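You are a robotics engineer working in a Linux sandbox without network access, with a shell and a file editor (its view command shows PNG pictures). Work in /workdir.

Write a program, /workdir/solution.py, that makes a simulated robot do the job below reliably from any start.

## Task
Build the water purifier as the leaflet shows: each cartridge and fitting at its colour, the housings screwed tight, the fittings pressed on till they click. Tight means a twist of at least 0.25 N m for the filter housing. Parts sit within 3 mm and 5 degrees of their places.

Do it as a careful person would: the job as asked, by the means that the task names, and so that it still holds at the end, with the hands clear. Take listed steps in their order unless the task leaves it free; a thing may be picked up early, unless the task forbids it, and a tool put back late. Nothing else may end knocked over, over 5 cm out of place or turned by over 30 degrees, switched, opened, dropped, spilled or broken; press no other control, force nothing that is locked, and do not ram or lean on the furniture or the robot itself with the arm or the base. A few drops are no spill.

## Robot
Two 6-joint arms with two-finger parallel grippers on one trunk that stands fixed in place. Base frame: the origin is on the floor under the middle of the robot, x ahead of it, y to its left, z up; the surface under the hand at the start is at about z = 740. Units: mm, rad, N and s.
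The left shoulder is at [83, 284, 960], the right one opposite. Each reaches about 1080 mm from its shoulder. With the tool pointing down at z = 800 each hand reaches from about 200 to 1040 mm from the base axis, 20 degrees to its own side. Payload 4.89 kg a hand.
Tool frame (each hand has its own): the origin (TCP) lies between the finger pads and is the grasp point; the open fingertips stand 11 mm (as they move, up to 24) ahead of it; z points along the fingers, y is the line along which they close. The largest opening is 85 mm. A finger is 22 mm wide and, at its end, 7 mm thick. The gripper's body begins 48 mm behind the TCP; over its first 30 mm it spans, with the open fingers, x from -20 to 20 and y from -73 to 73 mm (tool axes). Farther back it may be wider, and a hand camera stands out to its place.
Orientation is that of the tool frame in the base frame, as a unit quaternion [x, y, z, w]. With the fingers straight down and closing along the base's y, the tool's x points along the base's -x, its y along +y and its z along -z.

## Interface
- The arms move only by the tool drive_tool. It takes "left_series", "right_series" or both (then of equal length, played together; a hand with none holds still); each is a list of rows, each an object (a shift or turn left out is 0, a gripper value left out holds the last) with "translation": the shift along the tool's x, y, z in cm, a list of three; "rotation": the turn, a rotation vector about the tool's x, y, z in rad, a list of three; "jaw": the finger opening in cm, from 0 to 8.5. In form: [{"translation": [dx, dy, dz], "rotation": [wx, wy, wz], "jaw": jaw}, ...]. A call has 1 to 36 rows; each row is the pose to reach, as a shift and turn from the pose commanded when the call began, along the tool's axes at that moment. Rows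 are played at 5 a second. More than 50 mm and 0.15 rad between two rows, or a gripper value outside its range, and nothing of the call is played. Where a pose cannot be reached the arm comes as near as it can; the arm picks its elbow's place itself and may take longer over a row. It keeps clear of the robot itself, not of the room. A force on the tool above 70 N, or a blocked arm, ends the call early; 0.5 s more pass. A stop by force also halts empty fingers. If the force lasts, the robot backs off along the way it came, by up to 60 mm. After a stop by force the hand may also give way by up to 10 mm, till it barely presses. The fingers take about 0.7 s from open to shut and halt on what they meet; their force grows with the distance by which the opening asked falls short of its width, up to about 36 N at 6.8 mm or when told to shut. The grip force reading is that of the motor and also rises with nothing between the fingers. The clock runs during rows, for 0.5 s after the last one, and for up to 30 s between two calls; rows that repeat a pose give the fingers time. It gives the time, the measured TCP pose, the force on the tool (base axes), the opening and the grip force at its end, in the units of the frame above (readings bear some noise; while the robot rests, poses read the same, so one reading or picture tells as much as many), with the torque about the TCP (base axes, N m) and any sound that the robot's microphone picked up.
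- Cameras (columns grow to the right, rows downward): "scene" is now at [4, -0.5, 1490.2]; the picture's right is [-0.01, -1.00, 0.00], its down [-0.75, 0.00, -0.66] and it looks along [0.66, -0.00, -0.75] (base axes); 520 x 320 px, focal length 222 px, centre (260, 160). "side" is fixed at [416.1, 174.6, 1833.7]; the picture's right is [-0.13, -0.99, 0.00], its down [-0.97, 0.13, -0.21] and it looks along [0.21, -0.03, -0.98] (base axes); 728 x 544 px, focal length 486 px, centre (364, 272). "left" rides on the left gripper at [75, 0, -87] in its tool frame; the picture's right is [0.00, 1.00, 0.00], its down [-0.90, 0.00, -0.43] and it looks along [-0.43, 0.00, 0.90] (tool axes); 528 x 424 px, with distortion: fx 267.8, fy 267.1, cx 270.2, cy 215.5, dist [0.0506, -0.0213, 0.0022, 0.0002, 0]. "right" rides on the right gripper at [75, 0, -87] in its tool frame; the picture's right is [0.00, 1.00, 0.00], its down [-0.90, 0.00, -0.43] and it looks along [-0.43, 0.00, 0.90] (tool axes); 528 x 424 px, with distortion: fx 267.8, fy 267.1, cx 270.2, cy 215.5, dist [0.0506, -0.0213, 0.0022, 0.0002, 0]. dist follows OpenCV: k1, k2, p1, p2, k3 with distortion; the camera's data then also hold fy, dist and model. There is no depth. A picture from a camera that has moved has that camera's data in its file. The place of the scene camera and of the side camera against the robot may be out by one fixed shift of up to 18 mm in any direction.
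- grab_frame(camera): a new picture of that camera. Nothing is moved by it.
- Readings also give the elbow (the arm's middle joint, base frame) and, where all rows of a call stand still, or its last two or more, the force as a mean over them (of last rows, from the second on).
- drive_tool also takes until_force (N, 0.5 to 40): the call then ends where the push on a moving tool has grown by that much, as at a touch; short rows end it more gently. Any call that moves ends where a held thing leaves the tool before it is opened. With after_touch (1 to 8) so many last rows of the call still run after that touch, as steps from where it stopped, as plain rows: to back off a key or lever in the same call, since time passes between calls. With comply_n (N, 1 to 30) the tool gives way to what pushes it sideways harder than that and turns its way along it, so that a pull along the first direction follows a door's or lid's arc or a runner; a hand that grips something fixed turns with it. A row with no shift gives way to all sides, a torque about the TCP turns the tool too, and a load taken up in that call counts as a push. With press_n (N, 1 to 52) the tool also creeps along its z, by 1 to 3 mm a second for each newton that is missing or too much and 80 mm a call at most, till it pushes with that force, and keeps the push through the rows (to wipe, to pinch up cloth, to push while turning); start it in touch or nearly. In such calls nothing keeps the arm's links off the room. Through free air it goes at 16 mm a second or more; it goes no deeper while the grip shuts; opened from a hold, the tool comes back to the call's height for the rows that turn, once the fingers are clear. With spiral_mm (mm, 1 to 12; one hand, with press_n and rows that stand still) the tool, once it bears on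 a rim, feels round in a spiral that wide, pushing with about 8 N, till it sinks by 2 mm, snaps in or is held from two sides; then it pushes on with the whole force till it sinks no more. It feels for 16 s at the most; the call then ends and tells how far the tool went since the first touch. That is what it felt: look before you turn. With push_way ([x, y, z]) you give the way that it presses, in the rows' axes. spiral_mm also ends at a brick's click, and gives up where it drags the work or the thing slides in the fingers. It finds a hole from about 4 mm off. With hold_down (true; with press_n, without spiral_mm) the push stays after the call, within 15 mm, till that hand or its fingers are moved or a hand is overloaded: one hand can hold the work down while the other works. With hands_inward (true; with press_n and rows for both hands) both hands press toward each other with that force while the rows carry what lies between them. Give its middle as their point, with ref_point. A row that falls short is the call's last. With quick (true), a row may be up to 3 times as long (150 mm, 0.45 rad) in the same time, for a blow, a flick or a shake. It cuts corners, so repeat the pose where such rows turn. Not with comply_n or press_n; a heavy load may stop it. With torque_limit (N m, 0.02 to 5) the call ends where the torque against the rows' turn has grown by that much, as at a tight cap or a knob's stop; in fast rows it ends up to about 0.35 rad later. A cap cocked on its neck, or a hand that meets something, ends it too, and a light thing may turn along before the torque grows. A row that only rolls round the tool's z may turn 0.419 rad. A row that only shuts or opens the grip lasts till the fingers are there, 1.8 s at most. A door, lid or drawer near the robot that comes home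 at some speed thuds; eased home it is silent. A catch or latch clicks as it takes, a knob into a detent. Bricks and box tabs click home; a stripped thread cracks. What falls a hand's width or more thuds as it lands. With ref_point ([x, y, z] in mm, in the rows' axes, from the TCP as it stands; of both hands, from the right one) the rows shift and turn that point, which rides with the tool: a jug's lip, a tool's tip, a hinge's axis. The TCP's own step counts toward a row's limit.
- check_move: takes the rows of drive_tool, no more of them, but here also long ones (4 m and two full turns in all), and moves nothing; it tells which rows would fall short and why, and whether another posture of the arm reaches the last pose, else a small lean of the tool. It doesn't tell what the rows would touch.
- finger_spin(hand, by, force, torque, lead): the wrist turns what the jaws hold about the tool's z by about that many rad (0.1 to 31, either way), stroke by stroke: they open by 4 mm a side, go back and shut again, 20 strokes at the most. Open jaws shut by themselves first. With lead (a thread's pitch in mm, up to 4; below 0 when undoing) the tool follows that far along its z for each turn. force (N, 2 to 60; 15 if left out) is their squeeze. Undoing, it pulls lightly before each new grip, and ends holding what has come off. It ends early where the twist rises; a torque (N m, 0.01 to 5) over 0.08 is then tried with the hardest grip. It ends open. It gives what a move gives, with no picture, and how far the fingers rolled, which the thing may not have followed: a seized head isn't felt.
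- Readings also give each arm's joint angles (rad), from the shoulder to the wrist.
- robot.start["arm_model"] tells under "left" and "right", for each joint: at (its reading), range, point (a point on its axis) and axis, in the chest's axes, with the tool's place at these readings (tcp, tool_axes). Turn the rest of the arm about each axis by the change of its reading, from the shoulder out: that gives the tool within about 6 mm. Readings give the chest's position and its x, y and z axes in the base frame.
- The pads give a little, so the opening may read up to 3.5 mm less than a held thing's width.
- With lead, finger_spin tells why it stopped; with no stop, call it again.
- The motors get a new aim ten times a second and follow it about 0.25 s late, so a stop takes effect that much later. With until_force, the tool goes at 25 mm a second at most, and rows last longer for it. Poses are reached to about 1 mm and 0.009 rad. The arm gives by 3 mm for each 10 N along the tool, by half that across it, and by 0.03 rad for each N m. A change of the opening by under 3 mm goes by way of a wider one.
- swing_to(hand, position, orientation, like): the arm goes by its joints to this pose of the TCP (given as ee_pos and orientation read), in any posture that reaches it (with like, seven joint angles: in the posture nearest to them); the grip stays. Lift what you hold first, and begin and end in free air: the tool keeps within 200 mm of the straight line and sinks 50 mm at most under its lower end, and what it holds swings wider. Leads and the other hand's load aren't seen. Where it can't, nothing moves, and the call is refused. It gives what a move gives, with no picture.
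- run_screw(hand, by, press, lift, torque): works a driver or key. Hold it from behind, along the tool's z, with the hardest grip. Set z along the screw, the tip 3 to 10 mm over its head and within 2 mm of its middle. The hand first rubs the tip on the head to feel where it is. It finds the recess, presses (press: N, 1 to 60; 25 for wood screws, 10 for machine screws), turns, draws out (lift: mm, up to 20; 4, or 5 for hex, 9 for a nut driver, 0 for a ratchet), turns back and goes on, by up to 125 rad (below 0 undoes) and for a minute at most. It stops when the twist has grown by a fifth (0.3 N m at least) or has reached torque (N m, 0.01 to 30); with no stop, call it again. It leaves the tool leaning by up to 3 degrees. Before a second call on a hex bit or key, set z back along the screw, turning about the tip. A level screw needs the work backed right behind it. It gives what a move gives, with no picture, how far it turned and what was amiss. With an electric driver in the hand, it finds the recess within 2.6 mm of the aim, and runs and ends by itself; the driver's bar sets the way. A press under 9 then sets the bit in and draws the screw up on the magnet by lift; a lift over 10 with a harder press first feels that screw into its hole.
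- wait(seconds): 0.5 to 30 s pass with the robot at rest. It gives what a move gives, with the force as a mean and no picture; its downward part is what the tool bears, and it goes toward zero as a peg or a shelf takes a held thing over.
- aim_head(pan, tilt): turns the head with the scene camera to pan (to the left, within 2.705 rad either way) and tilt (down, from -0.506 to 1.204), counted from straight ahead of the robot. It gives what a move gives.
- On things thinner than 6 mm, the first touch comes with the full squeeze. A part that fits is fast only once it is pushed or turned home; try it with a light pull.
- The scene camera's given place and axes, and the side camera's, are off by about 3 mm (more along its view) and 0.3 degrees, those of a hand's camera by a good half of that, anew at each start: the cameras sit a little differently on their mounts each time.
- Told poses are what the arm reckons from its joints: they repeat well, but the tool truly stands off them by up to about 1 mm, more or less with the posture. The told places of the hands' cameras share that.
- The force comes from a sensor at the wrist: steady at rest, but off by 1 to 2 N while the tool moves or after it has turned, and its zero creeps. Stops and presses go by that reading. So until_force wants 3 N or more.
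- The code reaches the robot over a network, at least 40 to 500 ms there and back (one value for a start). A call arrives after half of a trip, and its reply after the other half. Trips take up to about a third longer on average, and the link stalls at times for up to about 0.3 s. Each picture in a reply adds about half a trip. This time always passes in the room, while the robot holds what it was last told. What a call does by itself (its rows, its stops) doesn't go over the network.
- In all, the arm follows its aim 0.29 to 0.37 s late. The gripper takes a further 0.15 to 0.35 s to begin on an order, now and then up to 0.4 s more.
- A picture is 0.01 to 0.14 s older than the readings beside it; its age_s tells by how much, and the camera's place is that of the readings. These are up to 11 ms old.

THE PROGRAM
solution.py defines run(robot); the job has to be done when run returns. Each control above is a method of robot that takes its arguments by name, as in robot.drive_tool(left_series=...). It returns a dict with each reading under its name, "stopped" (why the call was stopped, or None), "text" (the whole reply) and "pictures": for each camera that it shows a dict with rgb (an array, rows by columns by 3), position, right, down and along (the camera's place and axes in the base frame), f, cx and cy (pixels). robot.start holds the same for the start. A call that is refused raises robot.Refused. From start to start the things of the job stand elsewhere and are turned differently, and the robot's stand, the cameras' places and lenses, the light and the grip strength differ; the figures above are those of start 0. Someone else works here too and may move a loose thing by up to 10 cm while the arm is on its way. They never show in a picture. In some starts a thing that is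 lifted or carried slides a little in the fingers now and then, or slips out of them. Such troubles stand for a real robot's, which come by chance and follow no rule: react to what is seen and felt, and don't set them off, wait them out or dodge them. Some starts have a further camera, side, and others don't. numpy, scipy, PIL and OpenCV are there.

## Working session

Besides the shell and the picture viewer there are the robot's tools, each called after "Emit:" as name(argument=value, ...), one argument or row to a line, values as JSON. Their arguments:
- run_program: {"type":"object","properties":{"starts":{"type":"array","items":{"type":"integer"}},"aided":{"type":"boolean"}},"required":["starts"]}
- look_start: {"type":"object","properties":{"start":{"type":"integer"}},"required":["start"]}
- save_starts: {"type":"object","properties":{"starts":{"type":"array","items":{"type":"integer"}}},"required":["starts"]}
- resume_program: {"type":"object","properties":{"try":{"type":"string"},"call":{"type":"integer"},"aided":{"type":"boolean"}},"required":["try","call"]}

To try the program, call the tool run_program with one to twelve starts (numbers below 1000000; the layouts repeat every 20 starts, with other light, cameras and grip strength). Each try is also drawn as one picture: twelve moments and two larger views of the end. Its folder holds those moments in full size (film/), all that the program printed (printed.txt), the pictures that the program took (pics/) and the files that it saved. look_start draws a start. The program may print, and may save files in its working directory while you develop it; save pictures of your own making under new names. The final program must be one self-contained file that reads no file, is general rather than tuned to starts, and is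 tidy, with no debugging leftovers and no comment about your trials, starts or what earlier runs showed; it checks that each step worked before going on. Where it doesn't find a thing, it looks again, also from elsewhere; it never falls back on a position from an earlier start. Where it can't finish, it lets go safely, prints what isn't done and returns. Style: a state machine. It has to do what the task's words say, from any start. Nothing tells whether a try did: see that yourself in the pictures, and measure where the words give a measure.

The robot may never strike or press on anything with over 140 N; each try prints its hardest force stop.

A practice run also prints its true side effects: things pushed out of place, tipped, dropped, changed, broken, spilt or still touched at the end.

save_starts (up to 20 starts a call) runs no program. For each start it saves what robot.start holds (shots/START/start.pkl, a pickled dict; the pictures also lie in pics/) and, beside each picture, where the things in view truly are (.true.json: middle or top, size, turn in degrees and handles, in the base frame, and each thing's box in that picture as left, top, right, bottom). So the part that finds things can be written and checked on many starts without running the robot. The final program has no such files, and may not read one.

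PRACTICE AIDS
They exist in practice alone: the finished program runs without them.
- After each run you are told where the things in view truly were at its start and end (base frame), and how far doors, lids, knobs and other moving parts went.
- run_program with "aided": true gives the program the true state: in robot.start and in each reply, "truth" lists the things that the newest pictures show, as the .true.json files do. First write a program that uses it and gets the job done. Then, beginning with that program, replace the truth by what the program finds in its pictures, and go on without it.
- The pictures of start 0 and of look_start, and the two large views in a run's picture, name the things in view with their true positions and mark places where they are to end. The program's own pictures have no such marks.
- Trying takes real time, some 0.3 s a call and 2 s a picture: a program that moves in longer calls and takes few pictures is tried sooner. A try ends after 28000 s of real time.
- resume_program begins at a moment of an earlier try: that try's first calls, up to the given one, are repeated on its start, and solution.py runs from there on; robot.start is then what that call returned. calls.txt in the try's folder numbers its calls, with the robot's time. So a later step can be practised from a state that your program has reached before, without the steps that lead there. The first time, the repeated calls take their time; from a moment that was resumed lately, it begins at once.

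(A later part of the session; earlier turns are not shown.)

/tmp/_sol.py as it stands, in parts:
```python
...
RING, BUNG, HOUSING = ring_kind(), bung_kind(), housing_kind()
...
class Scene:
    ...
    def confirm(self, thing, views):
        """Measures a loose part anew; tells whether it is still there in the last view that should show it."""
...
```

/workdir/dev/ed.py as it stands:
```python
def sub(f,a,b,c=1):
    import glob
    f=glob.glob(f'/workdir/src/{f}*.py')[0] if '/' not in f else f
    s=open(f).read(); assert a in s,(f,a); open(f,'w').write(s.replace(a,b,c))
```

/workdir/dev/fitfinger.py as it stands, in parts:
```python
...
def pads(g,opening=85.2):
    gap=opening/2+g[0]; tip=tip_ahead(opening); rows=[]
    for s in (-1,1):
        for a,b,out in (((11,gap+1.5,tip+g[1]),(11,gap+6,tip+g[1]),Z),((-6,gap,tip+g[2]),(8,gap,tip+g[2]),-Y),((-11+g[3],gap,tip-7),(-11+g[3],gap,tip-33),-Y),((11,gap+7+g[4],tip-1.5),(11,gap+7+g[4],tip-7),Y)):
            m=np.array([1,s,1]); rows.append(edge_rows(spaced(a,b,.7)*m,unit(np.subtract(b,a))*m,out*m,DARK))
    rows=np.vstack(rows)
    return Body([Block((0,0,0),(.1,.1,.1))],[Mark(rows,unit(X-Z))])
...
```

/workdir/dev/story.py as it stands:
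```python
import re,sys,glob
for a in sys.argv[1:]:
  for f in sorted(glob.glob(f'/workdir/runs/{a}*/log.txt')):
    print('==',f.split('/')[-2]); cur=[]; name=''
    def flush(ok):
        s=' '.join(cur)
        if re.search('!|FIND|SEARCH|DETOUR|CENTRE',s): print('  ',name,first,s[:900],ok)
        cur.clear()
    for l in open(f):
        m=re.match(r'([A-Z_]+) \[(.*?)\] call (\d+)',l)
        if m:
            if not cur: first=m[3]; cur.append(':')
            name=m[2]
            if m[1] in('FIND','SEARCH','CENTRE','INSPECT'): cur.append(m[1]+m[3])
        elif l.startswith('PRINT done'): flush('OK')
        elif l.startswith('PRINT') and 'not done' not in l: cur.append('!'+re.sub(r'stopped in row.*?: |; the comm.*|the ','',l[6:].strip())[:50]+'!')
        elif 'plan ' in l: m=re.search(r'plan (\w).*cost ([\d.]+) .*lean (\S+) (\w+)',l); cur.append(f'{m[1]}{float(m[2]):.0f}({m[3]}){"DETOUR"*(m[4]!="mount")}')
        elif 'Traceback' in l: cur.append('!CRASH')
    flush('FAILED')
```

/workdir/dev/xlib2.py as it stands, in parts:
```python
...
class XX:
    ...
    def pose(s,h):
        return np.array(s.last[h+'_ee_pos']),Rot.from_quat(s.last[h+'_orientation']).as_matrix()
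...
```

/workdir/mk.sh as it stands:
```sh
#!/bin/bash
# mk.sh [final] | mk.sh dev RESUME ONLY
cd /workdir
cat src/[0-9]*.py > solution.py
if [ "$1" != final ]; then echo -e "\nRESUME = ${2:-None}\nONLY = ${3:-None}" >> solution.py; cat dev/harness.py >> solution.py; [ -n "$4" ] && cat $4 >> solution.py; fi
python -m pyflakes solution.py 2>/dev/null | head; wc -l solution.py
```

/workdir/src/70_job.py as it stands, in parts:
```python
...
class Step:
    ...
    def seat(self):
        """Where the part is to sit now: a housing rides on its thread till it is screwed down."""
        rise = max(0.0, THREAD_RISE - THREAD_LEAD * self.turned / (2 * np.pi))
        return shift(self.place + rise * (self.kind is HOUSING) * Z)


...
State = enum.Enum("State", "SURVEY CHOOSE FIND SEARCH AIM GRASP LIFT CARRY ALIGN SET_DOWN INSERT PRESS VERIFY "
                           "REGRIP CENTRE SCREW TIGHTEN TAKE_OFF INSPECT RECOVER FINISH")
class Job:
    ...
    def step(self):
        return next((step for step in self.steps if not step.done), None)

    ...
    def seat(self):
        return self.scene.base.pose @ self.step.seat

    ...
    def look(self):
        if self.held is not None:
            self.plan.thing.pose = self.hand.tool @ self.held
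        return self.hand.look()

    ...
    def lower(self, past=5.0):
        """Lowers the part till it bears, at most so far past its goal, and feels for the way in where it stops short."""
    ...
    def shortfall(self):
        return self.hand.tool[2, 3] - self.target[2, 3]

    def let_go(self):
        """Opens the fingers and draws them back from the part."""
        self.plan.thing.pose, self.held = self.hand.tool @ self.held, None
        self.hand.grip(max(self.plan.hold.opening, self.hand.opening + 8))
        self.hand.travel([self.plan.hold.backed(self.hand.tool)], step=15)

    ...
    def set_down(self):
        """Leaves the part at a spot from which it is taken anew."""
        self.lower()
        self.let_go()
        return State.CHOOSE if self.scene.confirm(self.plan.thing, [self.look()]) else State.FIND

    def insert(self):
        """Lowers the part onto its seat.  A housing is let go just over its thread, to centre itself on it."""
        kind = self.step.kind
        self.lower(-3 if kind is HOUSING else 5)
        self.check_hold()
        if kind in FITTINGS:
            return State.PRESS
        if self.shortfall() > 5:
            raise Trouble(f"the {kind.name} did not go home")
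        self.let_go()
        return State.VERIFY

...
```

```bash
cd /workdir && python - <<'E'
import sys; sys.path.insert(0,'dev')
from ed import sub
sub('70','''        """Whether the opening suits the hold.  A ring's cord sinks wholly into the pads."""
        hold, opening = self.plan.hold, self.hand.opening
        if hold.makeshift:
            return opening > 3 or self.plan.thing.kind is RING
        return opening > 3 and abs(opening - hold.width) < 5
''','''        hold, opening = self.plan.hold, self.hand.opening
        return opening > 3 and (hold.makeshift or abs(opening - hold.width) < 5)
''')
E
cat dev/seg.sh; dev/seg.sh 022_start78 29 82 | cut -c1-200
```

```text
#!/bin/bash
# seg.sh RUN FROM TO : log between calls
awk -v a=$2 -v b=$3 '/^[A-Z_]+ \[/{n=$NF} n>=a && n<=b' /workdir/runs/$1/log.txt | grep -v "fit ? \| pic " | sed "s|{'until_force': \([0-9]*\)}|uf\1|; s|{'press_n': 10, 'spiral_mm': 4}|SPIRAL|; s/ | base.*//" | cut -c1-170
CHOOSE [sealing ring] call 29
    plan left sealing ring at [481.1 374.4 754.5] cost 3.7 w59 lean 0/0 mount [586.8 -21.6 772. ] cpu 0.3
AIM [sealing ring] call 29
  30 t71 l 18  p[438.4 385.7 920.4] r1.03 F[ 3.1 -1.5 -3.5] Tz0.01 w71.6 g0  
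      fit sealing ring v1 w2 d[-0.  0.  0.] r[0. 0. 0.] q0.76
      fit sealing ring v1 w2 d[-0.  0.  0.] r[0. 0. 0.] q0.76
      fit sealing ring v1 w2 d[ 0. -0.  0.] r[0. 0. 0.] q0.76
  32 t73 l 4  p[480.8 375.6 797.5] r1.09 F[ 2.4 -0.9 -3.9] Tz0.04 w71.6 g0  
      fit sealing ring v2 w2 d[-0. -0.  0.] r[0. 0. 0.] q0.78
      fit sealing ring v2 w2 d[ 0. -0.  0.] r[0. 0. 0.] q0.78
      fit sealing ring v2 w5 d[ 0.1  0.3 -0.7] r[ 0.7 -0.2  0. ] q0.78
      fit sealing ring v1 w2 d[ 0.  -0.1  0. ] r[0. 0. 0.] q0.82
    => ERR[-0.1  0.1  0.5] tilt 0/0
GRASP [sealing ring] call 33
  34 t76 l 12 uf6 p[481.5 373.7 770.5] r1.10 F[ 0.3 -0.1  0. ] Tz-0.01 w71.6 g0  
  35 t78 l 1 jaw0  p[480.9 373.8 771. ] r1.10 F[0.2 0.  1.1] Tz0.02 w58.4 g27  
    => ERR[-0.  -0.2 -2. ] tilt 0/1
LIFT [sealing ring] call 35
  36 t80 l 4  p[481.8 373.8 806. ] r1.10 F[ 0.   0.1 -1.3] Tz-0.02 w58.4 g27  
    => ERR[-0.2 -0.2 -1. ] tilt 0/0
CARRY [sealing ring] call 36
  37 t83 l 12  p[586.1 -21.8 835.7] r1.13 F[-0.5  0.9  1.1] Tz-0.04 w57.6 g25  
    => ERR[-0.9  0.3 -7.3] tilt 0/1
ALIGN [sealing ring] call 38
  39 t85 l 2  p[587.6 -21.1 816. ] r1.12 F[-0.5  0.   1. ] Tz-0.02 w57.6 g25  
      fit sealing ring v2 w1 d[3.  2.1 0. ] r[ 0.  0. -0.] q0.40
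      fit sealing ring v2 w1 d[0. 0. 0.] r[ 0.  0. -0.] q0.41
      fit sealing ring v2 w3 d[-2.9 -2.1  8.3] r[-0.2  0.3 -0. ] q0.87
    => ERR[-0.2 -0.   0.3] tilt 0/1
INSERT [sealing ring] call 40
  41 t88 l 17 uf6 p[587.7 -21.4 791.8] r1.13 F[ 0.3  0.1 -0.1] Tz0.01 w57.6 g25 STOP touch 
  42 t94 l 6 SPIRAL p[585.6 -21.9 791.4] r1.11 F[-0.1 -0.5  0.6] Tz-0.01 w57.6 g25 STOP sank the left: [-2.2, -0.3, 0.0]
PRINT insert: the sealing ring did not go home
RECOVER [sealing ring] call 42
  43 t96 l wait {'seconds': 1} p[585.9 -21.5 791.5] r1.11 F[-0.3  0.4  0.1] Tz-0.01 w57.6 g26  
  44 t98 l 8 uf15 p[585.8 -21.6 807.1] r1.11 F[0.4 0.1 0. ] Tz-0.01 w57.6 g26  
    => ERR[-0.   0.5  0.4] tilt 0/1
CARRY [sealing ring] call 44
  45 t99 l 2  p[587.  -21.7 829.5] r1.13 F[ 0.2  0.3 -0.6] Tz-0.01 w57.6 g26  
    => ERR[-0.9  0.4  0.8] tilt 0/2
ALIGN [sealing ring] call 46
  47 t101 l 2  p[586.9 -22.  806.9] r1.13 F[0.6 0.1 0.1] Tz0.01 w57.6 g25  
      fit sealing ring v2 w1 d[0.1 0.1 0. ] r[ 0.  0. -0.] q0.66
      fit sealing ring v2 w1 d[0. 0. 0.] r[ 0.  0. -0.] q0.66
      fit sealing ring v2 w3 d[-0.1 -0.1  0.1] r[-1.4  1.9 -0. ] q0.87
    => ERR[-0.9  0.1  1.3] tilt 2/1
INSERT [sealing ring] call 48
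  49 t104 l 14 uf6 p[586.5 -21.8 791.9] r1.14 F[-0.9  0.2  1.6] Tz-0.01 w57.6 g26 STOP touch 
  50 t111 l 6 SPIRAL p[585.4 -23.1 792. ] r1.11 F[-0.6  0.   0.8] Tz0.0 w57.6 g25 STOP sank the left: [-1.1, -1.3, 0.2]
PRINT insert: the sealing ring did not go home
RECOVER [sealing ring] call 50
  51 t112 l wait {'seconds': 1} p[585.5 -23.1 792. ] r1.11 F[-0.4  0.6 -0.1] Tz-0.01 w57.6 g26  
  52 t115 l 8 uf15 p[585.5 -23.1 806.9] r1.11 F[ 0.1 -0.1 -0.1] Tz0.0 w57.6 g25  
    => ERR[-0.1  0.2  0.3] tilt 0/0
CARRY [sealing ring] call 52
  53 t119 l 16  p[480.6 373.6 812.2] r1.12 F[ 1.2 -0.1 -1.4] Tz0.04 w57.6 g26  
    => ERR[-0.3  0.   0.6] tilt 0/0
ALIGN [sealing ring] call 54
  55 t120 l 2  p[480.7 373.4 787.2] r1.12 F[ 1.1 -0.2 -0.9] Tz0.01 w57.6 g26  
      fit sealing ring v2 w1 d[-0.1 -0.2 -0. ] r[-0.  0.  0.] q0.83
      fit sealing ring v2 w1 d[0. 0. 0.] r[-0.  0.  0.] q0.83
      fit sealing ring v2 w3 d[0.  0.1 0. ] r[-1.2  0.3 -0. ] q0.85
    => ERR[-0.2 -0.3  0.6] tilt 0/0
SET_DOWN [sealing ring] call 56
  57 t123 l 14 uf6 p[481.1 373.7 771.3] r1.12 F[-0.1 -0.7  1.3] Tz0.02 w57.6 g25 STOP touch 
  58 t124 l 1 jaw71  p[481.1 373.7 771.3] r1.12 F[-0.6 -0.4  0.3] Tz0.01 w70.8 g0  
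  59 t126 l 3  p[480.7 372.4 798.6] r1.13 F[-0.3 -0.3 -0.7] Tz0.0 w70.8 g0  
    => ERR[ 0.2 -0.   9.7] tilt 0/0
CHOOSE [sealing ring] call 59
    => ERR[ 0.2 -0.   9.7] tilt 0/0
INSPECT [sealing ring] call 59
  60 t129 l 13  p[ 637.3   78.4 1019.7] r0.33 F[-2.7  0.7  2.1] Tz-0.04 w70.8 g0  
  62 t131 l 5  p[ 592.4  -61.6 1020.5] r0.55 F[-2.4  0.4  2.1] Tz-0.02 w70.8 g0  
      fit sealing ring v2 w2 d[0.  0.4 0. ] r[ 0.  0. -0.] q0.87
      fit sealing ring v2 w2 d[-0.  0.  0.] r[ 0.  0. -0.] q0.87
    => ERR[ 0.2 -0.   9.7] tilt 0/0
CHOOSE [sealing ring] call 63
    plan right sealing ring at [481.5 194.4 754.5] cost 4.0 w59 lean 0/0 mount [586.8 -22.1 772. ] cpu 0.4
AIM [sealing ring] call 63
  64 t136 l 12  p[ 379.6  329.2 1250.6] r-0.14 F[-2.5 -0.1  2.3] Tz-0.03 w70.8 g0  
  65 t137 r 1 jaw71  p[ 379.7 -500.6 1249.4] r-0.67 F[-0.3  0.2 -0.2] Tz0.01 w71.2 g0  
  66 t142 r 20  p[437.8 183.4 920.5] r-1.01 F[-1.6  4.9  1.1] Tz0.05 w71.2 g0  
      fit sealing ring v1 w2 d[0. 0. 0.] r[0. 0. 0.] q0.76
      fit sealing ring v1 w2 d[ 0. -0.  0.] r[0. 0. 0.] q0.76
      fit sealing ring v1 w2 d[-0. -0.  0.] r[0. 0. 0.] q0.76
  68 t143 r 4  p[482.5 194.2 798.4] r-1.04 F[-1.6  5.2  0.9] Tz0.05 w71.2 g0  
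      fit sealing ring v2 w2 d[-0.  0.  0.] r[0. 0. 0.] q0.74
      fit sealing ring v2 w2 d[0. 0. 0.] r[0. 0. 0.] q0.74
      fit sealing ring v2 w5 d[-0.  -0.3  0.5] r[ 0.3 -0.5  0. ] q0.75
      fit sealing ring v1 w2 d[0.  0.2 0. ] r[0. 0. 0.] q0.73
    => ERR[-0.7  0.3  0.5] tilt 0/0
GRASP [sealing ring] call 69
  70 t147 r 12 uf6 p[481.1 194.2 769.8] r-1.04 F[ 0.2 -0.3  0.3] Tz0.0 w71.2 g0  
  71 t149 r 1 jaw0  p[481.3 194.1 769.9] r-1.04 F[-0.4 -0.9  1. ] Tz-0.09 w58.4 g26  
    => ERR[-0.6  0.1 -2.1] tilt 0/0
LIFT [sealing ring] call 71
  72 t150 r 4  p[481.3 194.1 805.3] r-1.04 F[ 0.  -0.2 -0.6] Tz-0.02 w58.4 g26  
    => ERR[-0.6  0.1 -1.7] tilt 0/0
CARRY [sealing ring] call 72
  73 t153 r 9  p[587.2 -21.4 836.1] r-0.96 F[ 0.3 -0.6 -0.2] Tz-0.01 w58.4 g26  
    => ERR[ 0.2  0.6 -1.9] tilt 0/0
ALIGN [sealing ring] call 74
  75 t154 r 2  p[586.2 -21.5 815.7] r-0.96 F[ 0.  -1.   0.1] Tz0.0 w58.4 g27  
      fit sealing ring v2 w1 d[0.2 1.3 0. ] r[-0. -0. -0.] q0.49
      fit sealing ring v2 w1 d[0. 0. 0.] r[-0. -0. -0.] q0.49
      fit sealing ring v2 w3 d[-0.2 -1.5  2.7] r[-0.6  0.1  0. ] q0.91
    => ERR[0.1 0.4 1.4] tilt 0/1
INSERT [sealing ring] call 76
  77 t158 r 15 uf6 p[586.8 -21.5 791.8] r-0.96 F[ 0.4 -0.3  0.6] Tz0.0 w58.4 g26 STOP touch 
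  78 t164 r 6 SPIRAL p[586.3 -22.7 791.8] r-0.95 F[0.8 0.3 0.4] Tz-0.01 w58.0 g26 STOP sank the right: [-0.5, -1.4, 0.2]
  79 t166 r 1 jaw71  p[586.3 -22.7 791.8] r-0.95 F[ 0.6 -0.2 -0.3] Tz-0.01 w71.2 g0  
  80 t167 r 3  p[586.3 -23.8 818.7] r-0.95 F[ 0.7 -0.4 -0.3] Tz-0.01 w71.2 g0  
    => ERR[-0.7 -0.8  5.5] tilt 0/0
VERIFY [sealing ring] call 80
      fit sealing ring v1 w2 d[-0.1  0.   0. ] r[0. 0. 0.] q0.81
      fit sealing ring v1 w2 d[0. 0. 0.] r[0. 0. 0.] q0.81
      fit sealing ring v1 w5 d[ 0.1  0.4 -1.1] r[ 2.3 -0.4  0. ] q0.79
PRINT done: sealing ring
    => ERR[-0.5  0.5  0.8] tilt 0/0
CHOOSE [sealing ring] call 81
    plan left sealing ring at [481.2 374.  763.7] cost 3.8 w59 lean 0/0 mount [503.3  -7.5 772. ] cpu 0.3
AIM [sealing ring] call 81
  82 t172 r 16  p[ 380.3 -499.8 1249.4] r-0.67 F[ 1.1 -3.5 -1.1] Tz-0.07 w71.2 g0  
  83 t174 l 9  p[480.6 420.5 920.5] r-0.32 F[-2.4  0.3  3. ] Tz-0.03 w70.8 g0  
      fit sealing ring v1 w2 d[-0.9 -0.1  0. ] r[-0.  0. -0.] q0.47
      fit sealing ring v1 w2 d[-0.2 -0.1  0. ] r[-0.  0. -0.] q0.47
      fit sealing ring v1 w2 d[-0.2 -0.1  0. ] r[-0.  0. -0.] q0.47
    => ERR[ 0.2 -0.   9.7] tilt 0/0
```

```bash
cd /workdir && python - <<'E'
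import sys; sys.path.insert(0,'dev')
from ed import sub
sub('70','''        """Lowers the part onto its seat.  A housing is let go just over its thread, to centre itself on it."""
''','''        """Lowers the part onto its seat.  A housing is let go just over its thread, to centre itself on it.
        A part that has slid up in the fingers sinks the last bit by itself."""
''')
sub('70','if self.shortfall() > 5:','if self.shortfall() > (5 if kind is HOUSING else self.step.entry - 4):')
sub('70','''        self.lower()
        self.let_go()
        return State.CHOOSE if self.scene.confirm(self.plan.thing, [self.look()]) else State.FIND
''','''        self.lower()
        self.let_go()
        self.plan.thing.pose[2, 3] = self.plan.goal[2, 3]
        return State.CHOOSE if self.scene.confirm(self.plan.thing, [self.look()]) else State.FIND
''')
E
./mk.sh dev
```

```text
2270 solution.py
```

Emit:
run_program(
  starts=[80,81,82,83,84,85,86,87,88,89,94,99],
  aided=true,
)

```text
start 80: the program ran to its end; ended at 820 s after 363 calls; force stops 0; side effects: none; picture: runs/026_start80/film.png
truly, at the start (base frame, mm): purifier base middle [670.0, 44.0, 768.0], turned -96.0 degrees; sealing ring middle [583.0, 430.0, 754.0], turned -90.0 degrees; sediment cartridge middle [678.0, -341.0, 789.0], turned -142.0 degrees; top bung middle [492.0, 265.0, 750.0], turned -3.0 degrees; sealing ring middle [583.0, 340.0, 754.0], turned -90.0 degrees; carbon cartridge middle [702.0, -194.0, 789.0], turned -66.0 degrees; top bung middle [528.0, 37.0, 750.0], turned -106.0 degrees; sealing ring middle [583.0, 250.0, 754.0], turned -90.0 degrees; membrane cartridge middle [810.0, -284.0, 789.0], turned 77.0 degrees; top bung middle [821.0, 55.0, 750.0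], turned 159.0 degrees; filter housing middle [746.0, 429.0, 801.0], turned 162.0 degrees; filter housing middle [894.0, 392.0, 797.0], turned -177.0 degrees; filter housing middle [763.0, 315.0, 801.0], turned 135.0 degrees; inlet elbow middle [568.0, -206.0, 760.0], turned -131.0 degrees; pressure gauge middle [940.0, -232.0, 754.0], turned 48.0 degrees; tap knob middle [552.0, -56.0, 753.0], turned 41.0 degrees
truly, at the end (base frame, mm): purifier base middle [668.0, 44.0, 768.0], turned -96.0 degrees; sealing ring middle [699.0, 40.0, 773.0], turned -128.0 degrees; sediment cartridge middle [707.0, 125.0, 829.0], turned -103.0 degrees; top bung middle [698.0, 42.0, 874.0], turned -29.0 degrees; sealing ring middle [707.0, 124.0, 773.0], turned -111.0 degrees; carbon cartridge middle [698.0, 41.0, 829.0], turned -43.0 degrees; top bung middle [707.0, 125.0, 874.0], turned -112.0 degrees; sealing ring middle [689.0, -43.0, 773.0], turned -112.0 degrees; membrane cartridge middle [689.0, -42.0, 829.0], turned 100.0 degrees; top bung middle [689.0, -42.0, 874.0], turned 152.0 degrees; filter housing middle [698.0, 41.0, 832.0], turned 121.0 degrees; filter housing middle [708.0, 124.0, 832.0], turned 154.0 degrees; filter housing middle [689.0, -43.0, 832.0], turned 90.0 degrees; inlet elbow middle [640.0, 152.0, 789.0], turned -98.0 degrees; pressure gauge middle [632.0, 82.0, 787.0], turned -96.0 degrees; tap knob middle [625.0, 14.0, 786.0], turned 19.0 degrees
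END t=819.7 left=[]

start 81: the program ran to its end; ended at 803 s after 365 calls; force stops 0; side effects: none; picture: runs/026_start81/film.png
truly, at the start (base frame, mm): purifier base middle [633.0, 41.0, 768.0], turned -100.0 degrees; sealing ring middle [533.0, 430.0, 754.0], turned -90.0 degrees; sediment cartridge middle [708.0, -460.0, 785.0], turned 165.0 degrees; top bung middle [737.0, 211.0, 754.0], turned 31.0 degrees; sealing ring middle [533.0, 340.0, 754.0], turned -90.0 degrees; carbon cartridge middle [692.0, -182.0, 789.0], turned 29.0 degrees; top bung middle [483.0, 154.0, 750.0], turned -90.0 degrees; sealing ring middle [533.0, 250.0, 754.0], turned -90.0 degrees; membrane cartridge middle [766.0, -262.0, 789.0], turned -56.0 degrees; top bung middle [632.0, 569.0, 750.0], turned 48.0 degrees; filter housing middle [867.0, 474.0, 797.0], turned -161.0 degrees; filter housing middle [696.0, 393.0, 801.0], turned 38.0 degrees; filter housing middle [752.0, 287.0, 801.0], turned 33.0 degrees; inlet elbow middle [470.0, -258.0, 756.0], turned 154.0 degrees; pressure gauge middle [590.0, -227.0, 758.0], turned -118.0 degrees; tap knob middle [487.0, -53.0, 753.0], turned -145.0 degrees
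truly, at the end (base frame, mm): purifier base middle [632.0, 42.0, 768.0], turned -101.0 degrees; sealing ring middle [662.0, 36.0, 773.0], turned -131.0 degrees; sediment cartridge middle [678.0, 120.0, 829.0], turned -145.0 degrees; top bung middle [646.0, -47.0, 874.0], turned 5.0 degrees; sealing ring middle [677.0, 119.0, 773.0], turned -115.0 degrees; carbon cartridge middle [662.0, 37.0, 829.0], turned 47.0 degrees; top bung middle [678.0, 119.0, 874.0], turned -97.0 degrees; sealing ring middle [646.0, -46.0, 773.0], turned -103.0 degrees; membrane cartridge middle [646.0, -47.0, 829.0], turned -37.0 degrees; top bung middle [662.0, 37.0, 874.0], turned -8.0 degrees; filter housing middle [646.0, -46.0, 832.0], turned 152.0 degrees; filter housing middle [677.0, 119.0, 832.0], turned 2.0 degrees; filter housing middle [662.0, 37.0, 832.0], turned -2.0 degrees; inlet elbow middle [613.0, 153.0, 789.0], turned -104.0 degrees; pressure gauge middle [599.0, 83.0, 787.0], turned -100.0 degrees; tap knob middle [586.0, 17.0, 786.0], turned 129.0 degrees
END t=802.9 left=[]

start 82: the program ran to its end; ended at 723 s after 350 calls; force stops 0; side effects: none; picture: runs/026_start82/film.png
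truly, at the start (base frame, mm): purifier base middle [763.0, -160.0, 768.0], turned -90.0 degrees; sealing ring middle [633.0, 230.0, 754.0], turned -90.0 degrees; sediment cartridge middle [818.0, -533.0, 789.0], turned 89.0 degrees; top bung middle [587.0, 316.0, 750.0], turned 65.0 degrees; sealing ring middle [633.0, 140.0, 754.0], turned -90.0 degrees; carbon cartridge middle [766.0, -372.0, 789.0], turned -164.0 degrees; top bung middle [899.0, -22.0, 750.0], turned 171.0 degrees; sealing ring middle [633.0, 50.0, 754.0], turned -90.0 degrees; membrane cartridge middle [1008.0, -433.0, 785.0], turned 122.0 degrees; top bung middle [666.0, -217.0, 750.0], turned 124.0 degrees; filter housing middle [775.0, 312.0, 797.0], turned 27.0 degrees; filter housing middle [809.0, 151.0, 801.0], turned 15.0 degrees; filter housing middle [795.0, 41.0, 801.0], turned -53.0 degrees; inlet elbow middle [645.0, -421.0, 760.0], turned 149.0 degrees; pressure gauge middle [582.0, -136.0, 754.0], turned -59.0 degrees; tap knob middle [562.0, -360.0, 753.0], turned 51.0 degrees
truly, at the end (base frame, mm): purifier base middle [760.0, -161.0, 768.0], turned -91.0 degrees; sealing ring middle [788.0, -245.0, 773.0], turned -121.0 degrees; sediment cartridge middle [791.0, -76.0, 829.0], turned 117.0 degrees; top bung middle [790.0, -162.0, 874.0], turned 49.0 degrees; sealing ring middle [792.0, -77.0, 773.0], turned -105.0 degrees; carbon cartridge middle [790.0, -162.0, 829.0], turned -150.0 degrees; top bung middle [790.0, -245.0, 874.0], turned 154.0 degrees; sealing ring middle [790.0, -161.0, 773.0], turned -106.0 degrees; membrane cartridge middle [790.0, -245.0, 829.0], turned 137.0 degrees; top bung middle [791.0, -77.0, 874.0], turned 138.0 degrees; filter housing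 middle [789.0, -245.0, 832.0], turned -24.0 degrees; filter housing middle [790.0, -161.0, 832.0], turned -9.0 degrees; filter housing middle [791.0, -77.0, 832.0], turned -62.0 degrees; inlet elbow middle [722.0, -55.0, 789.0], turned -91.0 degrees; pressure gauge middle [721.0, -126.0, 787.0], turned -88.0 degrees; tap knob middle [720.0, -194.0, 786.0], turned -55.0 degrees
END t=722.8 left=[]

start 83: the program ran to its end; ended at 1053 s after 445 calls; force stops 0; side effects: none; picture: runs/026_start83/film.png
truly, at the start (base frame, mm): purifier base middle [738.0, -106.0, 768.0], turned -87.0 degrees; sealing ring middle [586.0, 277.0, 754.0], turned -89.0 degrees; sediment cartridge middle [909.0, -483.0, 785.0], turned 38.0 degrees; top bung middle [486.0, 57.0, 750.0], turned -30.0 degrees; sealing ring middle [588.0, 187.0, 754.0], turned -89.0 degrees; carbon cartridge middle [786.0, -349.0, 789.0], turned -127.0 degrees; top bung middle [676.0, 303.0, 754.0], turned -167.0 degrees; sealing ring middle [589.0, 97.0, 754.0], turned -89.0 degrees; membrane cartridge middle [755.0, -487.0, 789.0], turned 32.0 degrees; top bung middle [511.0, 229.0, 750.0], turned 27.0 degrees; filter housing middle [794.0, 300.0, 801.0], turned 40.0 degrees; filter housing middle [670.0, 147.0, 801.0], turned 115.0 degrees; filter housing middle [785.0, 84.0, 801.0], turned -22.0 degrees; inlet elbow middle [531.0, -453.0, 760.0], turned 48.0 degrees; pressure gauge middle [606.0, -21.0, 754.0], turned -179.0 degrees; tap knob middle [594.0, -209.0, 753.0], turned 86.0 degrees
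truly, at the end (base frame, mm): purifier base middle [737.0, -106.0, 768.0], turned -88.0 degrees; sealing ring middle [770.0, -190.0, 773.0], turned -132.0 degrees; sediment cartridge middle [764.0, -21.0, 829.0], turned 67.0 degrees; top bung middle [765.0, -21.0, 874.0], turned -60.0 degrees; sealing ring middle [764.0, -21.0, 773.0], turned 83.0 degrees; carbon cartridge middle [768.0, -105.0, 829.0], turned -110.0 degrees; top bung middle [767.0, -105.0, 874.0], turned 165.0 degrees; sealing ring middle [767.0, -105.0, 773.0], turned -117.0 degrees; membrane cartridge middle [771.0, -190.0, 829.0], turned 49.0 degrees; top bung middle [772.0, -190.0, 874.0], turned -15.0 degrees; filter housing middle [770.0, -189.0, 832.0], turned 5.0 degrees; filter housing middle [767.0, -105.0, 832.0], turned 96.0 degrees; filter housing middle [763.0, -21.0, 832.0], turned 122.0 degrees; inlet elbow middle [693.0, -3.0, 789.0], turned -89.0 degrees; pressure gauge middle [695.0, -74.0, 787.0], turned -87.0 degrees; tap knob middle [698.0, -142.0, 786.0], turned 89.0 degrees
END t=1052.8 left=[]

start 84: the program ran to its end; ended at 835 s after 348 calls; force stops 0; side effects: none; picture: runs/026_start84/film.png
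truly, at the start (base frame, mm): purifier base middle [540.0, 65.0, 768.0], turned -20.0 degrees; sealing ring middle [433.0, 430.0, 754.0], turned -90.0 degrees; sediment cartridge middle [535.0, -327.0, 789.0], turned -115.0 degrees; top bung middle [347.0, 178.0, 750.0], turned -44.0 degrees; sealing ring middle [433.0, 340.0, 754.0], turned -90.0 degrees; carbon cartridge middle [561.0, -139.0, 789.0], turned -56.0 degrees; top bung middle [524.0, 522.0, 750.0], turned 155.0 degrees; sealing ring middle [433.0, 250.0, 754.0], turned -90.0 degrees; membrane cartridge middle [795.0, -264.0, 785.0], turned -42.0 degrees; top bung middle [560.0, 462.0, 754.0], turned 141.0 degrees; filter housing middle [754.0, 405.0, 797.0], turned -177.0 degrees; filter housing middle [530.0, 387.0, 801.0], turned -10.0 degrees; filter housing middle [524.0, 297.0, 801.0], turned -163.0 degrees; inlet elbow middle [401.0, -267.0, 760.0], turned 108.0 degrees; pressure gauge middle [396.0, -453.0, 754.0], turned -55.0 degrees; tap knob middle [363.0, 126.0, 753.0], turned 8.0 degrees
truly, at the end (base frame, mm): purifier base middle [540.0, 66.0, 768.0], turned -20.0 degrees; sealing ring middle [628.0, 66.0, 773.0], turned -140.0 degrees; sediment cartridge middle [471.0, 123.0, 829.0], turned -75.0 degrees; top bung middle [471.0, 123.0, 874.0], turned -49.0 degrees; sealing ring middle [471.0, 123.0, 773.0], turned -124.0 degrees; carbon cartridge middle [550.0, 94.0, 829.0], turned -30.0 degrees; top bung middle [550.0, 94.0, 874.0], turned 107.0 degrees; sealing ring middle [550.0, 94.0, 773.0], turned -110.0 degrees; membrane cartridge middle [629.0, 66.0, 829.0], turned -16.0 degrees; top bung middle [629.0, 65.0, 874.0], turned 108.0 degrees; filter housing middle [550.0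, 94.0, 832.0], turned 141.0 degrees; filter housing middle [471.0, 123.0, 832.0], turned -52.0 degrees; filter housing middle [629.0, 66.0, 832.0], turned 155.0 degrees; inlet elbow middle [427.0, 64.0, 789.0], turned -20.0 degrees; pressure gauge middle [494.0, 40.0, 787.0], turned -18.0 degrees; tap knob middle [558.0, 17.0, 786.0], turned 19.0 degrees
END t=835.1 left=[]

start 85: the program ran to its end; ended at 1501 s after 622 calls; force stops 0; side effects: none; picture: runs/026_start85/film.png
truly, at the start (base frame, mm): purifier base middle [566.0, -44.0, 768.0], turned 0.0 degrees; sealing ring middle [483.0, 380.0, 754.0], turned -90.0 degrees; sediment cartridge middle [536.0, -408.0, 789.0], turned -101.0 degrees; top bung middle [401.0, 239.0, 750.0], turned -29.0 degrees; sealing ring middle [483.0, 290.0, 754.0], turned -90.0 degrees; carbon cartridge middle [568.0, -231.0, 789.0], turned -108.0 degrees; top bung middle [398.0, 313.0, 750.0], turned -145.0 degrees; sealing ring middle [483.0, 200.0, 754.0], turned -90.0 degrees; membrane cartridge middle [644.0, -276.0, 789.0], turned 51.0 degrees; top bung middle [569.0, 88.0, 750.0], turned 107.0 degrees; filter housing middle [791.0, 371.0, 797.0], turned -148.0 degrees; filter housing middle [662.0, 318.0, 801.0], turned 144.0 degrees; filter housing middle [659.0, 193.0, 801.0], turned -34.0 degrees; inlet elbow middle [677.0, -211.0, 760.0], turned 48.0 degrees; pressure gauge middle [760.0, -413.0, 755.0], turned -85.0 degrees; tap knob middle [421.0, -328.0, 757.0], turned -57.0 degrees
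truly, at the end (base frame, mm): purifier base middle [566.0, -45.0, 768.0], turned 0.0 degrees; sealing ring middle [650.0, -14.0, 773.0], turned -139.0 degrees; sediment cartridge middle [482.0, -15.0, 829.0], turned -56.0 degrees; top bung middle [650.0, -14.0, 874.0], turned -60.0 degrees; sealing ring middle [482.0, -15.0, 773.0], turned -121.0 degrees; carbon cartridge middle [567.0, -14.0, 829.0], turned -93.0 degrees; top bung middle [567.0, -15.0, 874.0], turned -175.0 degrees; sealing ring middle [566.0, -15.0, 773.0], turned -105.0 degrees; membrane cartridge middle [650.0, -13.0, 829.0], turned 81.0 degrees; top bung middle [482.0, -15.0, 874.0], turned 108.0 degrees; filter housing middle [650.0, -14.0, 832.0], turned 175.0 degrees; filter housing middle [566.0, -15.0, 832.0], turned 107.0 degrees; filter housing middle [482.0, -15.0, 832.0], turned -42.0 degrees; inlet elbow middle [462.0, -85.0, 789.0], turned -1.0 degrees; pressure gauge middle [532.0, -85.0, 787.0], turned 2.0 degrees; tap knob middle [600.0, -85.0, 786.0], turned -72.0 degrees
END t=1500.8 left=[]

start 86: the program ran to its end; ended at 718 s after 351 calls; force stops 0; side effects: none; picture: runs/026_start86/film.png
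truly, at the start (base frame, mm): purifier base middle [716.0, -128.0, 768.0], turned -2.0 degrees; sealing ring middle [618.0, 253.0, 754.0], turned -92.0 degrees; sediment cartridge middle [772.0, -643.0, 785.0], turned -120.0 degrees; top bung middle [670.0, 186.0, 754.0], turned 174.0 degrees; sealing ring middle [614.0, 164.0, 754.0], turned -92.0 degrees; carbon cartridge middle [807.0, -328.0, 789.0], turned -170.0 degrees; top bung middle [822.0, 97.0, 754.0], turned 105.0 degrees; sealing ring middle [610.0, 74.0, 754.0], turned -92.0 degrees; membrane cartridge middle [926.0, -399.0, 785.0], turned 31.0 degrees; top bung middle [736.0, 289.0, 754.0], turned 174.0 degrees; filter housing middle [745.0, 378.0, 797.0], turned -148.0 degrees; filter housing middle [749.0, 166.0, 801.0], turned 128.0 degrees; filter housing middle [1019.0, 173.0, 797.0], turned -95.0 degrees; inlet elbow middle [683.0, -611.0, 756.0], turned 155.0 degrees; pressure gauge middle [562.0, -493.0, 754.0], turned 41.0 degrees; tap knob middle [548.0, -437.0, 753.0], turned 30.0 degrees
truly, at the end (base frame, mm): purifier base middle [715.0, -127.0, 768.0], turned -4.0 degrees; sealing ring middle [717.0, -97.0, 773.0], turned -127.0 degrees; sediment cartridge middle [634.0, -90.0, 829.0], turned -80.0 degrees; top bung middle [634.0, -90.0, 874.0], turned 154.0 degrees; sealing ring middle [633.0, -91.0, 773.0], turned -112.0 degrees; carbon cartridge middle [717.0, -96.0, 829.0], turned -159.0 degrees; top bung middle [718.0, -96.0, 874.0], turned 85.0 degrees; sealing ring middle [801.0, -103.0, 773.0], turned -112.0 degrees; membrane cartridge middle [801.0, -103.0, 829.0], turned 57.0 degrees; top bung middle [802.0, -103.0, 874.0], turned 140.0 degrees; filter housing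 middle [717.0, -97.0, 832.0], turned 169.0 degrees; filter housing middle [633.0, -91.0, 832.0], turned 101.0 degrees; filter housing middle [801.0, -103.0, 832.0], turned -122.0 degrees; inlet elbow middle [607.0, -159.0, 789.0], turned -5.0 degrees; pressure gauge middle [678.0, -164.0, 787.0], turned -4.0 degrees; tap knob middle [746.0, -169.0, 786.0], turned 116.0 degrees
END t=717.9 left=[]

start 87: the program ran to its end; ended at 889 s after 374 calls; force stops 0; side effects: none; picture: runs/026_start87/film.png
truly, at the start (base frame, mm): purifier base middle [588.0, -110.0, 768.0], turned 116.0 degrees; sealing ring middle [483.0, 280.0, 754.0], turned -90.0 degrees; sediment cartridge middle [650.0, -465.0, 789.0], turned -178.0 degrees; top bung middle [506.0, 375.0, 750.0], turned 60.0 degrees; sealing ring middle [483.0, 190.0, 754.0], turned -90.0 degrees; carbon cartridge middle [677.0, -368.0, 789.0], turned 92.0 degrees; top bung middle [398.0, 188.0, 752.0], turned -86.0 degrees; sealing ring middle [483.0, 100.0, 754.0], turned -90.0 degrees; membrane cartridge middle [709.0, -439.0, 789.0], turned -65.0 degrees; top bung middle [548.0, 65.0, 754.0], turned 38.0 degrees; filter housing middle [664.0, 230.0, 801.0], turned 88.0 degrees; filter housing middle [855.0, 138.0, 797.0], turned -33.0 degrees; filter housing middle [675.0, 86.0, 801.0], turned -176.0 degrees; inlet elbow middle [529.0, -583.0, 756.0], turned -137.0 degrees; pressure gauge middle [435.0, -433.0, 758.0], turned -114.0 degrees; tap knob middle [672.0, -606.0, 753.0], turned -101.0 degrees
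truly, at the end (base frame, mm): purifier base middle [586.0, -112.0, 768.0], turned 109.0 degrees; sealing ring middle [557.0, -122.0, 773.0], turned -136.0 degrees; sediment cartridge middle [586.0, -201.0, 829.0], turned -150.0 degrees; top bung middle [586.0, -201.0, 874.0], turned 3.0 degrees; sealing ring middle [585.0, -201.0, 773.0], turned -130.0 degrees; carbon cartridge middle [558.0, -121.0, 829.0], turned 111.0 degrees; top bung middle [531.0, -42.0, 874.0], turned -67.0 degrees; sealing ring middle [530.0, -43.0, 773.0], turned -101.0 degrees; membrane cartridge middle [531.0, -42.0, 829.0], turned -31.0 degrees; top bung middle [558.0, -121.0, 874.0], turned 9.0 degrees; filter housing middle [557.0, -122.0, 832.0], turned 39.0 degrees; filter housing middle [530.0, -42.0, 832.0], turned -52.0 degrees; filter housing middle [585.0, -201.0, 832.0], turned 150.0 degrees; inlet elbow middle [658.0, -198.0, 789.0], turned 109.0 degrees; pressure gauge middle [635.0, -131.0, 787.0], turned 110.0 degrees; tap knob middle [612.0, -67.0, 786.0], turned 54.0 degrees
END t=888.7 left=[]

start 88: the program ran to its end; ended at 764 s after 366 calls; force stops 0; side effects: none; picture: runs/026_start88/film.png
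truly, at the start (base frame, mm): purifier base middle [736.0, -175.0, 768.0], turned -17.0 degrees; sealing ring middle [633.0, 230.0, 754.0], turned -90.0 degrees; sediment cartridge middle [903.0, -664.0, 785.0], turned 89.0 degrees; top bung middle [549.0, 74.0, 750.0], turned 130.0 degrees; sealing ring middle [633.0, 140.0, 754.0], turned -90.0 degrees; carbon cartridge middle [755.0, -438.0, 789.0], turned 27.0 degrees; top bung middle [641.0, 338.0, 750.0], turned -121.0 degrees; sealing ring middle [633.0, 50.0, 754.0], turned -90.0 degrees; membrane cartridge middle [984.0, -475.0, 785.0], turned 153.0 degrees; top bung middle [740.0, 326.0, 750.0], turned -133.0 degrees; filter housing middle [1004.0, 211.0, 797.0], turned 148.0 degrees; filter housing middle [806.0, 183.0, 801.0], turned 86.0 degrees; filter housing middle [774.0, 41.0, 801.0], turned -76.0 degrees; inlet elbow middle [552.0, -246.0, 756.0], turned -55.0 degrees; pressure gauge middle [776.0, -339.0, 758.0], turned -132.0 degrees; tap knob middle [696.0, -580.0, 757.0], turned -120.0 degrees
truly, at the end (base frame, mm): purifier base middle [736.0, -175.0, 768.0], turned -17.0 degrees; sealing ring middle [825.0, -171.0, 773.0], turned -122.0 degrees; sediment cartridge middle [664.0, -122.0, 829.0], turned 131.0 degrees; top bung middle [665.0, -122.0, 874.0], turned 113.0 degrees; sealing ring middle [665.0, -122.0, 773.0], turned -107.0 degrees; carbon cartridge middle [745.0, -147.0, 829.0], turned 54.0 degrees; top bung middle [746.0, -147.0, 874.0], turned -154.0 degrees; sealing ring middle [744.0, -147.0, 773.0], turned -110.0 degrees; membrane cartridge middle [825.0, -172.0, 829.0], turned 165.0 degrees; top bung middle [826.0, -172.0, 874.0], turned -165.0 degrees; filter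 housing middle [825.0, -171.0, 832.0], turned 123.0 degrees; filter housing middle [744.0, -147.0, 832.0], turned 61.0 degrees; filter housing middle [664.0, -122.0, 832.0], turned -85.0 degrees; inlet elbow middle [624.0, -183.0, 789.0], turned -19.0 degrees; pressure gauge middle [691.0, -204.0, 787.0], turned -16.0 degrees; tap knob middle [756.0, -224.0, 786.0], turned -153.0 degrees
END t=764.3 left=[]

start 89: the program ran to its end; ended at 810 s after 354 calls; force stops 0; side effects: none; picture: runs/026_start89/film.png
truly, at the start (base frame, mm): purifier base middle [629.0, -3.0, 768.0], turned 175.0 degrees; sealing ring middle [563.0, 357.0, 754.0], turned -87.0 degrees; sediment cartridge middle [934.0, -499.0, 785.0], turned -89.0 degrees; top bung middle [866.0, 354.0, 750.0], turned -111.0 degrees; sealing ring middle [568.0, 267.0, 754.0], turned -87.0 degrees; carbon cartridge middle [760.0, -223.0, 789.0], turned 172.0 degrees; top bung middle [671.0, 519.0, 750.0], turned -107.0 degrees; sealing ring middle [572.0, 177.0, 754.0], turned -87.0 degrees; membrane cartridge middle [737.0, -383.0, 789.0], turned -4.0 degrees; top bung middle [674.0, 145.0, 754.0], turned 139.0 degrees; filter housing middle [713.0, 378.0, 801.0], turned 144.0 degrees; filter housing middle [720.0, 276.0, 801.0], turned 145.0 degrees; filter housing middle [791.0, 178.0, 801.0], turned 28.0 degrees; inlet elbow middle [587.0, -211.0, 760.0], turned -63.0 degrees; pressure gauge middle [508.0, -395.0, 754.0], turned 104.0 degrees; tap knob middle [607.0, -110.0, 753.0], turned 91.0 degrees
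truly, at the end (base frame, mm): purifier base middle [629.0, -3.0, 768.0], turned 175.0 degrees; sealing ring middle [626.0, -33.0, 773.0], turned -121.0 degrees; sediment cartridge middle [711.0, -40.0, 829.0], turned -49.0 degrees; top bung middle [626.0, -34.0, 874.0], turned -146.0 degrees; sealing ring middle [709.0, -40.0, 773.0], turned -107.0 degrees; carbon cartridge middle [626.0, -33.0, 829.0], turned -163.0 degrees; top bung middle [711.0, -41.0, 874.0], turned -157.0 degrees; sealing ring middle [543.0, -25.0, 773.0], turned -106.0 degrees; membrane cartridge middle [543.0, -26.0, 829.0], turned 36.0 degrees; top bung middle [543.0, -27.0, 874.0], turned 119.0 degrees; filter housing middle [626.0, -33.0, 832.0], turned 103.0 degrees; filter housing middle [542.0, -26.0, 832.0], turned 103.0 degrees; filter housing middle [710.0, -40.0, 832.0], turned 1.0 degrees; inlet elbow middle [737.0, 28.0, 789.0], turned 175.0 degrees; pressure gauge middle [666.0, 34.0, 787.0], turned 176.0 degrees; tap knob middle [598.0, 40.0, 786.0], turned -19.0 degrees
END t=810.2 left=[]

start 94: the program ran to its end; ended at 873 s after 392 calls; force stops 0; side effects: none; picture: runs/026_start94/film.png
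truly, at the start (base frame, mm): purifier base middle [549.0, 45.0, 768.0], turned -96.0 degrees; sealing ring middle [433.0, 430.0, 754.0], turned -90.0 degrees; sediment cartridge middle [769.0, -410.0, 785.0], turned 176.0 degrees; top bung middle [710.0, 364.0, 750.0], turned -92.0 degrees; sealing ring middle [433.0, 340.0, 754.0], turned -90.0 degrees; carbon cartridge middle [632.0, -261.0, 789.0], turned 39.0 degrees; top bung middle [348.0, 461.0, 752.0], turned -95.0 degrees; sealing ring middle [433.0, 250.0, 754.0], turned -90.0 degrees; membrane cartridge middle [597.0, -362.0, 789.0], turned -128.0 degrees; top bung middle [364.0, 287.0, 751.0], turned -47.0 degrees; filter housing middle [585.0, 449.0, 801.0], turned 142.0 degrees; filter housing middle [633.0, 340.0, 801.0], turned -90.0 degrees; filter housing middle [633.0, 250.0, 801.0], turned -90.0 degrees; inlet elbow middle [368.0, -231.0, 756.0], turned 171.0 degrees; pressure gauge middle [413.0, -7.0, 754.0], turned 20.0 degrees; tap knob middle [399.0, -66.0, 753.0], turned 117.0 degrees
truly, at the end (base frame, mm): purifier base middle [549.0, 45.0, 768.0], turned -96.0 degrees; sealing ring middle [570.0, -42.0, 773.0], turned -141.0 degrees; sediment cartridge middle [587.0, 126.0, 829.0], turned -146.0 degrees; top bung middle [587.0, 126.0, 874.0], turned -129.0 degrees; sealing ring middle [587.0, 126.0, 773.0], turned -112.0 degrees; carbon cartridge middle [579.0, 42.0, 829.0], turned 63.0 degrees; top bung middle [570.0, -42.0, 874.0], turned 73.0 degrees; sealing ring middle [578.0, 41.0, 773.0], turned -111.0 degrees; membrane cartridge middle [570.0, -42.0, 829.0], turned -90.0 degrees; top bung middle [578.0, 42.0, 874.0], turned -67.0 degrees; filter housing middle [570.0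, -42.0, 832.0], turned 87.0 degrees; filter housing middle [587.0, 125.0, 832.0], turned -119.0 degrees; filter housing middle [578.0, 42.0, 832.0], turned -118.0 degrees; inlet elbow middle [520.0, 153.0, 788.0], turned -98.0 degrees; pressure gauge middle [512.0, 83.0, 787.0], turned -96.0 degrees; tap knob middle [505.0, 15.0, 786.0], turned 106.0 degrees
END t=872.7 left=[]

start 99: the program ran to its end; ended at 928 s after 484 calls; force stops 0; side effects: none; picture: runs/026_start99/film.png
truly, at the start (base frame, mm): purifier base middle [837.0, -67.0, 768.0], turned -88.0 degrees; sealing ring middle [633.0, 330.0, 754.0], turned -90.0 degrees; sediment cartridge middle [941.0, -537.0, 785.0], turned -120.0 degrees; top bung middle [585.0, 17.0, 750.0], turned -72.0 degrees; sealing ring middle [633.0, 240.0, 754.0], turned -90.0 degrees; carbon cartridge middle [845.0, -302.0, 789.0], turned -4.0 degrees; top bung middle [959.0, 200.0, 750.0], turned -9.0 degrees; sealing ring middle [633.0, 150.0, 754.0], turned -90.0 degrees; membrane cartridge middle [810.0, -363.0, 789.0], turned 93.0 degrees; top bung middle [617.0, -90.0, 750.0], turned -44.0 degrees; filter housing middle [945.0, 282.0, 797.0], turned 58.0 degrees; filter housing middle [749.0, 186.0, 801.0], turned -156.0 degrees; filter housing middle [833.0, 150.0, 801.0], turned -90.0 degrees; inlet elbow middle [719.0, -565.0, 756.0], turned 152.0 degrees; pressure gauge middle [845.0, -446.0, 758.0], turned -22.0 degrees; tap knob middle [777.0, -582.0, 753.0], turned 166.0 degrees
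truly, at the end (base frame, mm): purifier base middle [835.0, -69.0, 768.0], turned -89.0 degrees; sealing ring middle [866.0, -152.0, 773.0], turned -126.0 degrees; sediment cartridge middle [864.0, 17.0, 829.0], turned -90.0 degrees; top bung middle [864.0, 16.0, 874.0], turned -86.0 degrees; sealing ring middle [863.0, 16.0, 773.0], turned -104.0 degrees; carbon cartridge middle [865.0, -68.0, 829.0], turned 12.0 degrees; top bung middle [866.0, -152.0, 874.0], turned -38.0 degrees; sealing ring middle [865.0, -69.0, 773.0], turned -105.0 degrees; membrane cartridge middle [866.0, -153.0, 829.0], turned 106.0 degrees; top bung middle [865.0, -68.0, 874.0], turned -58.0 degrees; filter housing middle [865.0, -68.0, 832.0], turned 52.0 degrees; filter housing middle [864.0, 16.0, 832.0], turned -175.0 degrees; filter housing middle [866.0, -152.0, 832.0], turned -111.0 degrees; inlet elbow middle [794.0, 35.0, 789.0], turned -90.0 degrees; pressure gauge middle [794.0, -35.0, 787.0], turned -88.0 degrees; tap knob middle [795.0, -103.0, 786.0], turned -71.0 degrees
END t=928.0 left=[]
```

```bash
cd /workdir && python dev/story.py 026 2>&1 | cut -c1-700
```

```text
== 026_start80
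   tap knob 278 : l0(0/0) !grasp: fingers did not get tap knob! FIND289 l0(0/0) OK
== 026_start81
   tap knob 281 : l20(45/45)DETOUR r8(45/45) OK
== 026_start82
== 026_start83
   filter housing 156 : r0(0/0) FIND159 l0(0/0) FIND180 INSPECT184 CENTRE191 !housing does not draw tight! !lift: filter housing is caught! FIND255 INSPECT259 CENTRE267 OK
== 026_start84
== 026_start85
   sealing ring 29 : l4(0/0) !insert: sealing ring did not go home! !insert: sealing ring did not go home! INSPECT60 r4(0/0) OK
   filter housing 236 : l0(0/0) !insert: filter housing did not go home! CENTRE263 OK
   filter housing 292 : INSPECT292 l0(0/0) CENTRE314 OK
   pressure gauge 358 : r11(19/45)DETOUR FIND376 r19(25/25)DETOUR r26(60/30)DETOUR r12(45/45)DETOUR r0(0/0) r1(0/0) OK
   spout 445 : l2(4/0) FIND450 l2(11/0) FIND460 r5(19/30) FIND469 SEARCH473 r5(12/0) !press: spout did not click! !press: spout did not click! !press: spout did not click! FIND531 SEARCH535 INSPECT548 r19(45/45)DETOUR FIND569 SEARCH573 r3(4/0) OK
== 026_start86
== 026_start87
   top bung 140 : l16(45/45)DETOUR l4(0/0) OK
== 026_start88
   top bung 141 : l8(0/0)DETOUR r4(0/0) OK
== 026_start89
   filter housing 194 : l0(0/0) FIND198 l0(0/0) CENTRE221 OK
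== 026_start94
   top bung 142 : r17(12/0)DETOUR r15(45/45)DETOUR r4(0/0) OK
== 026_start99
   sealing ring 46 : l8(0/0)DETOUR r4(0/0) OK
   top bung 141 : r4(0/0) FIND145 r4(0/0) OK
   top bung 164 : l11(10/10)DETOUR r4(0/0) OK
   filter housing 332 : r4(20/20) CENTRE351 OK
```

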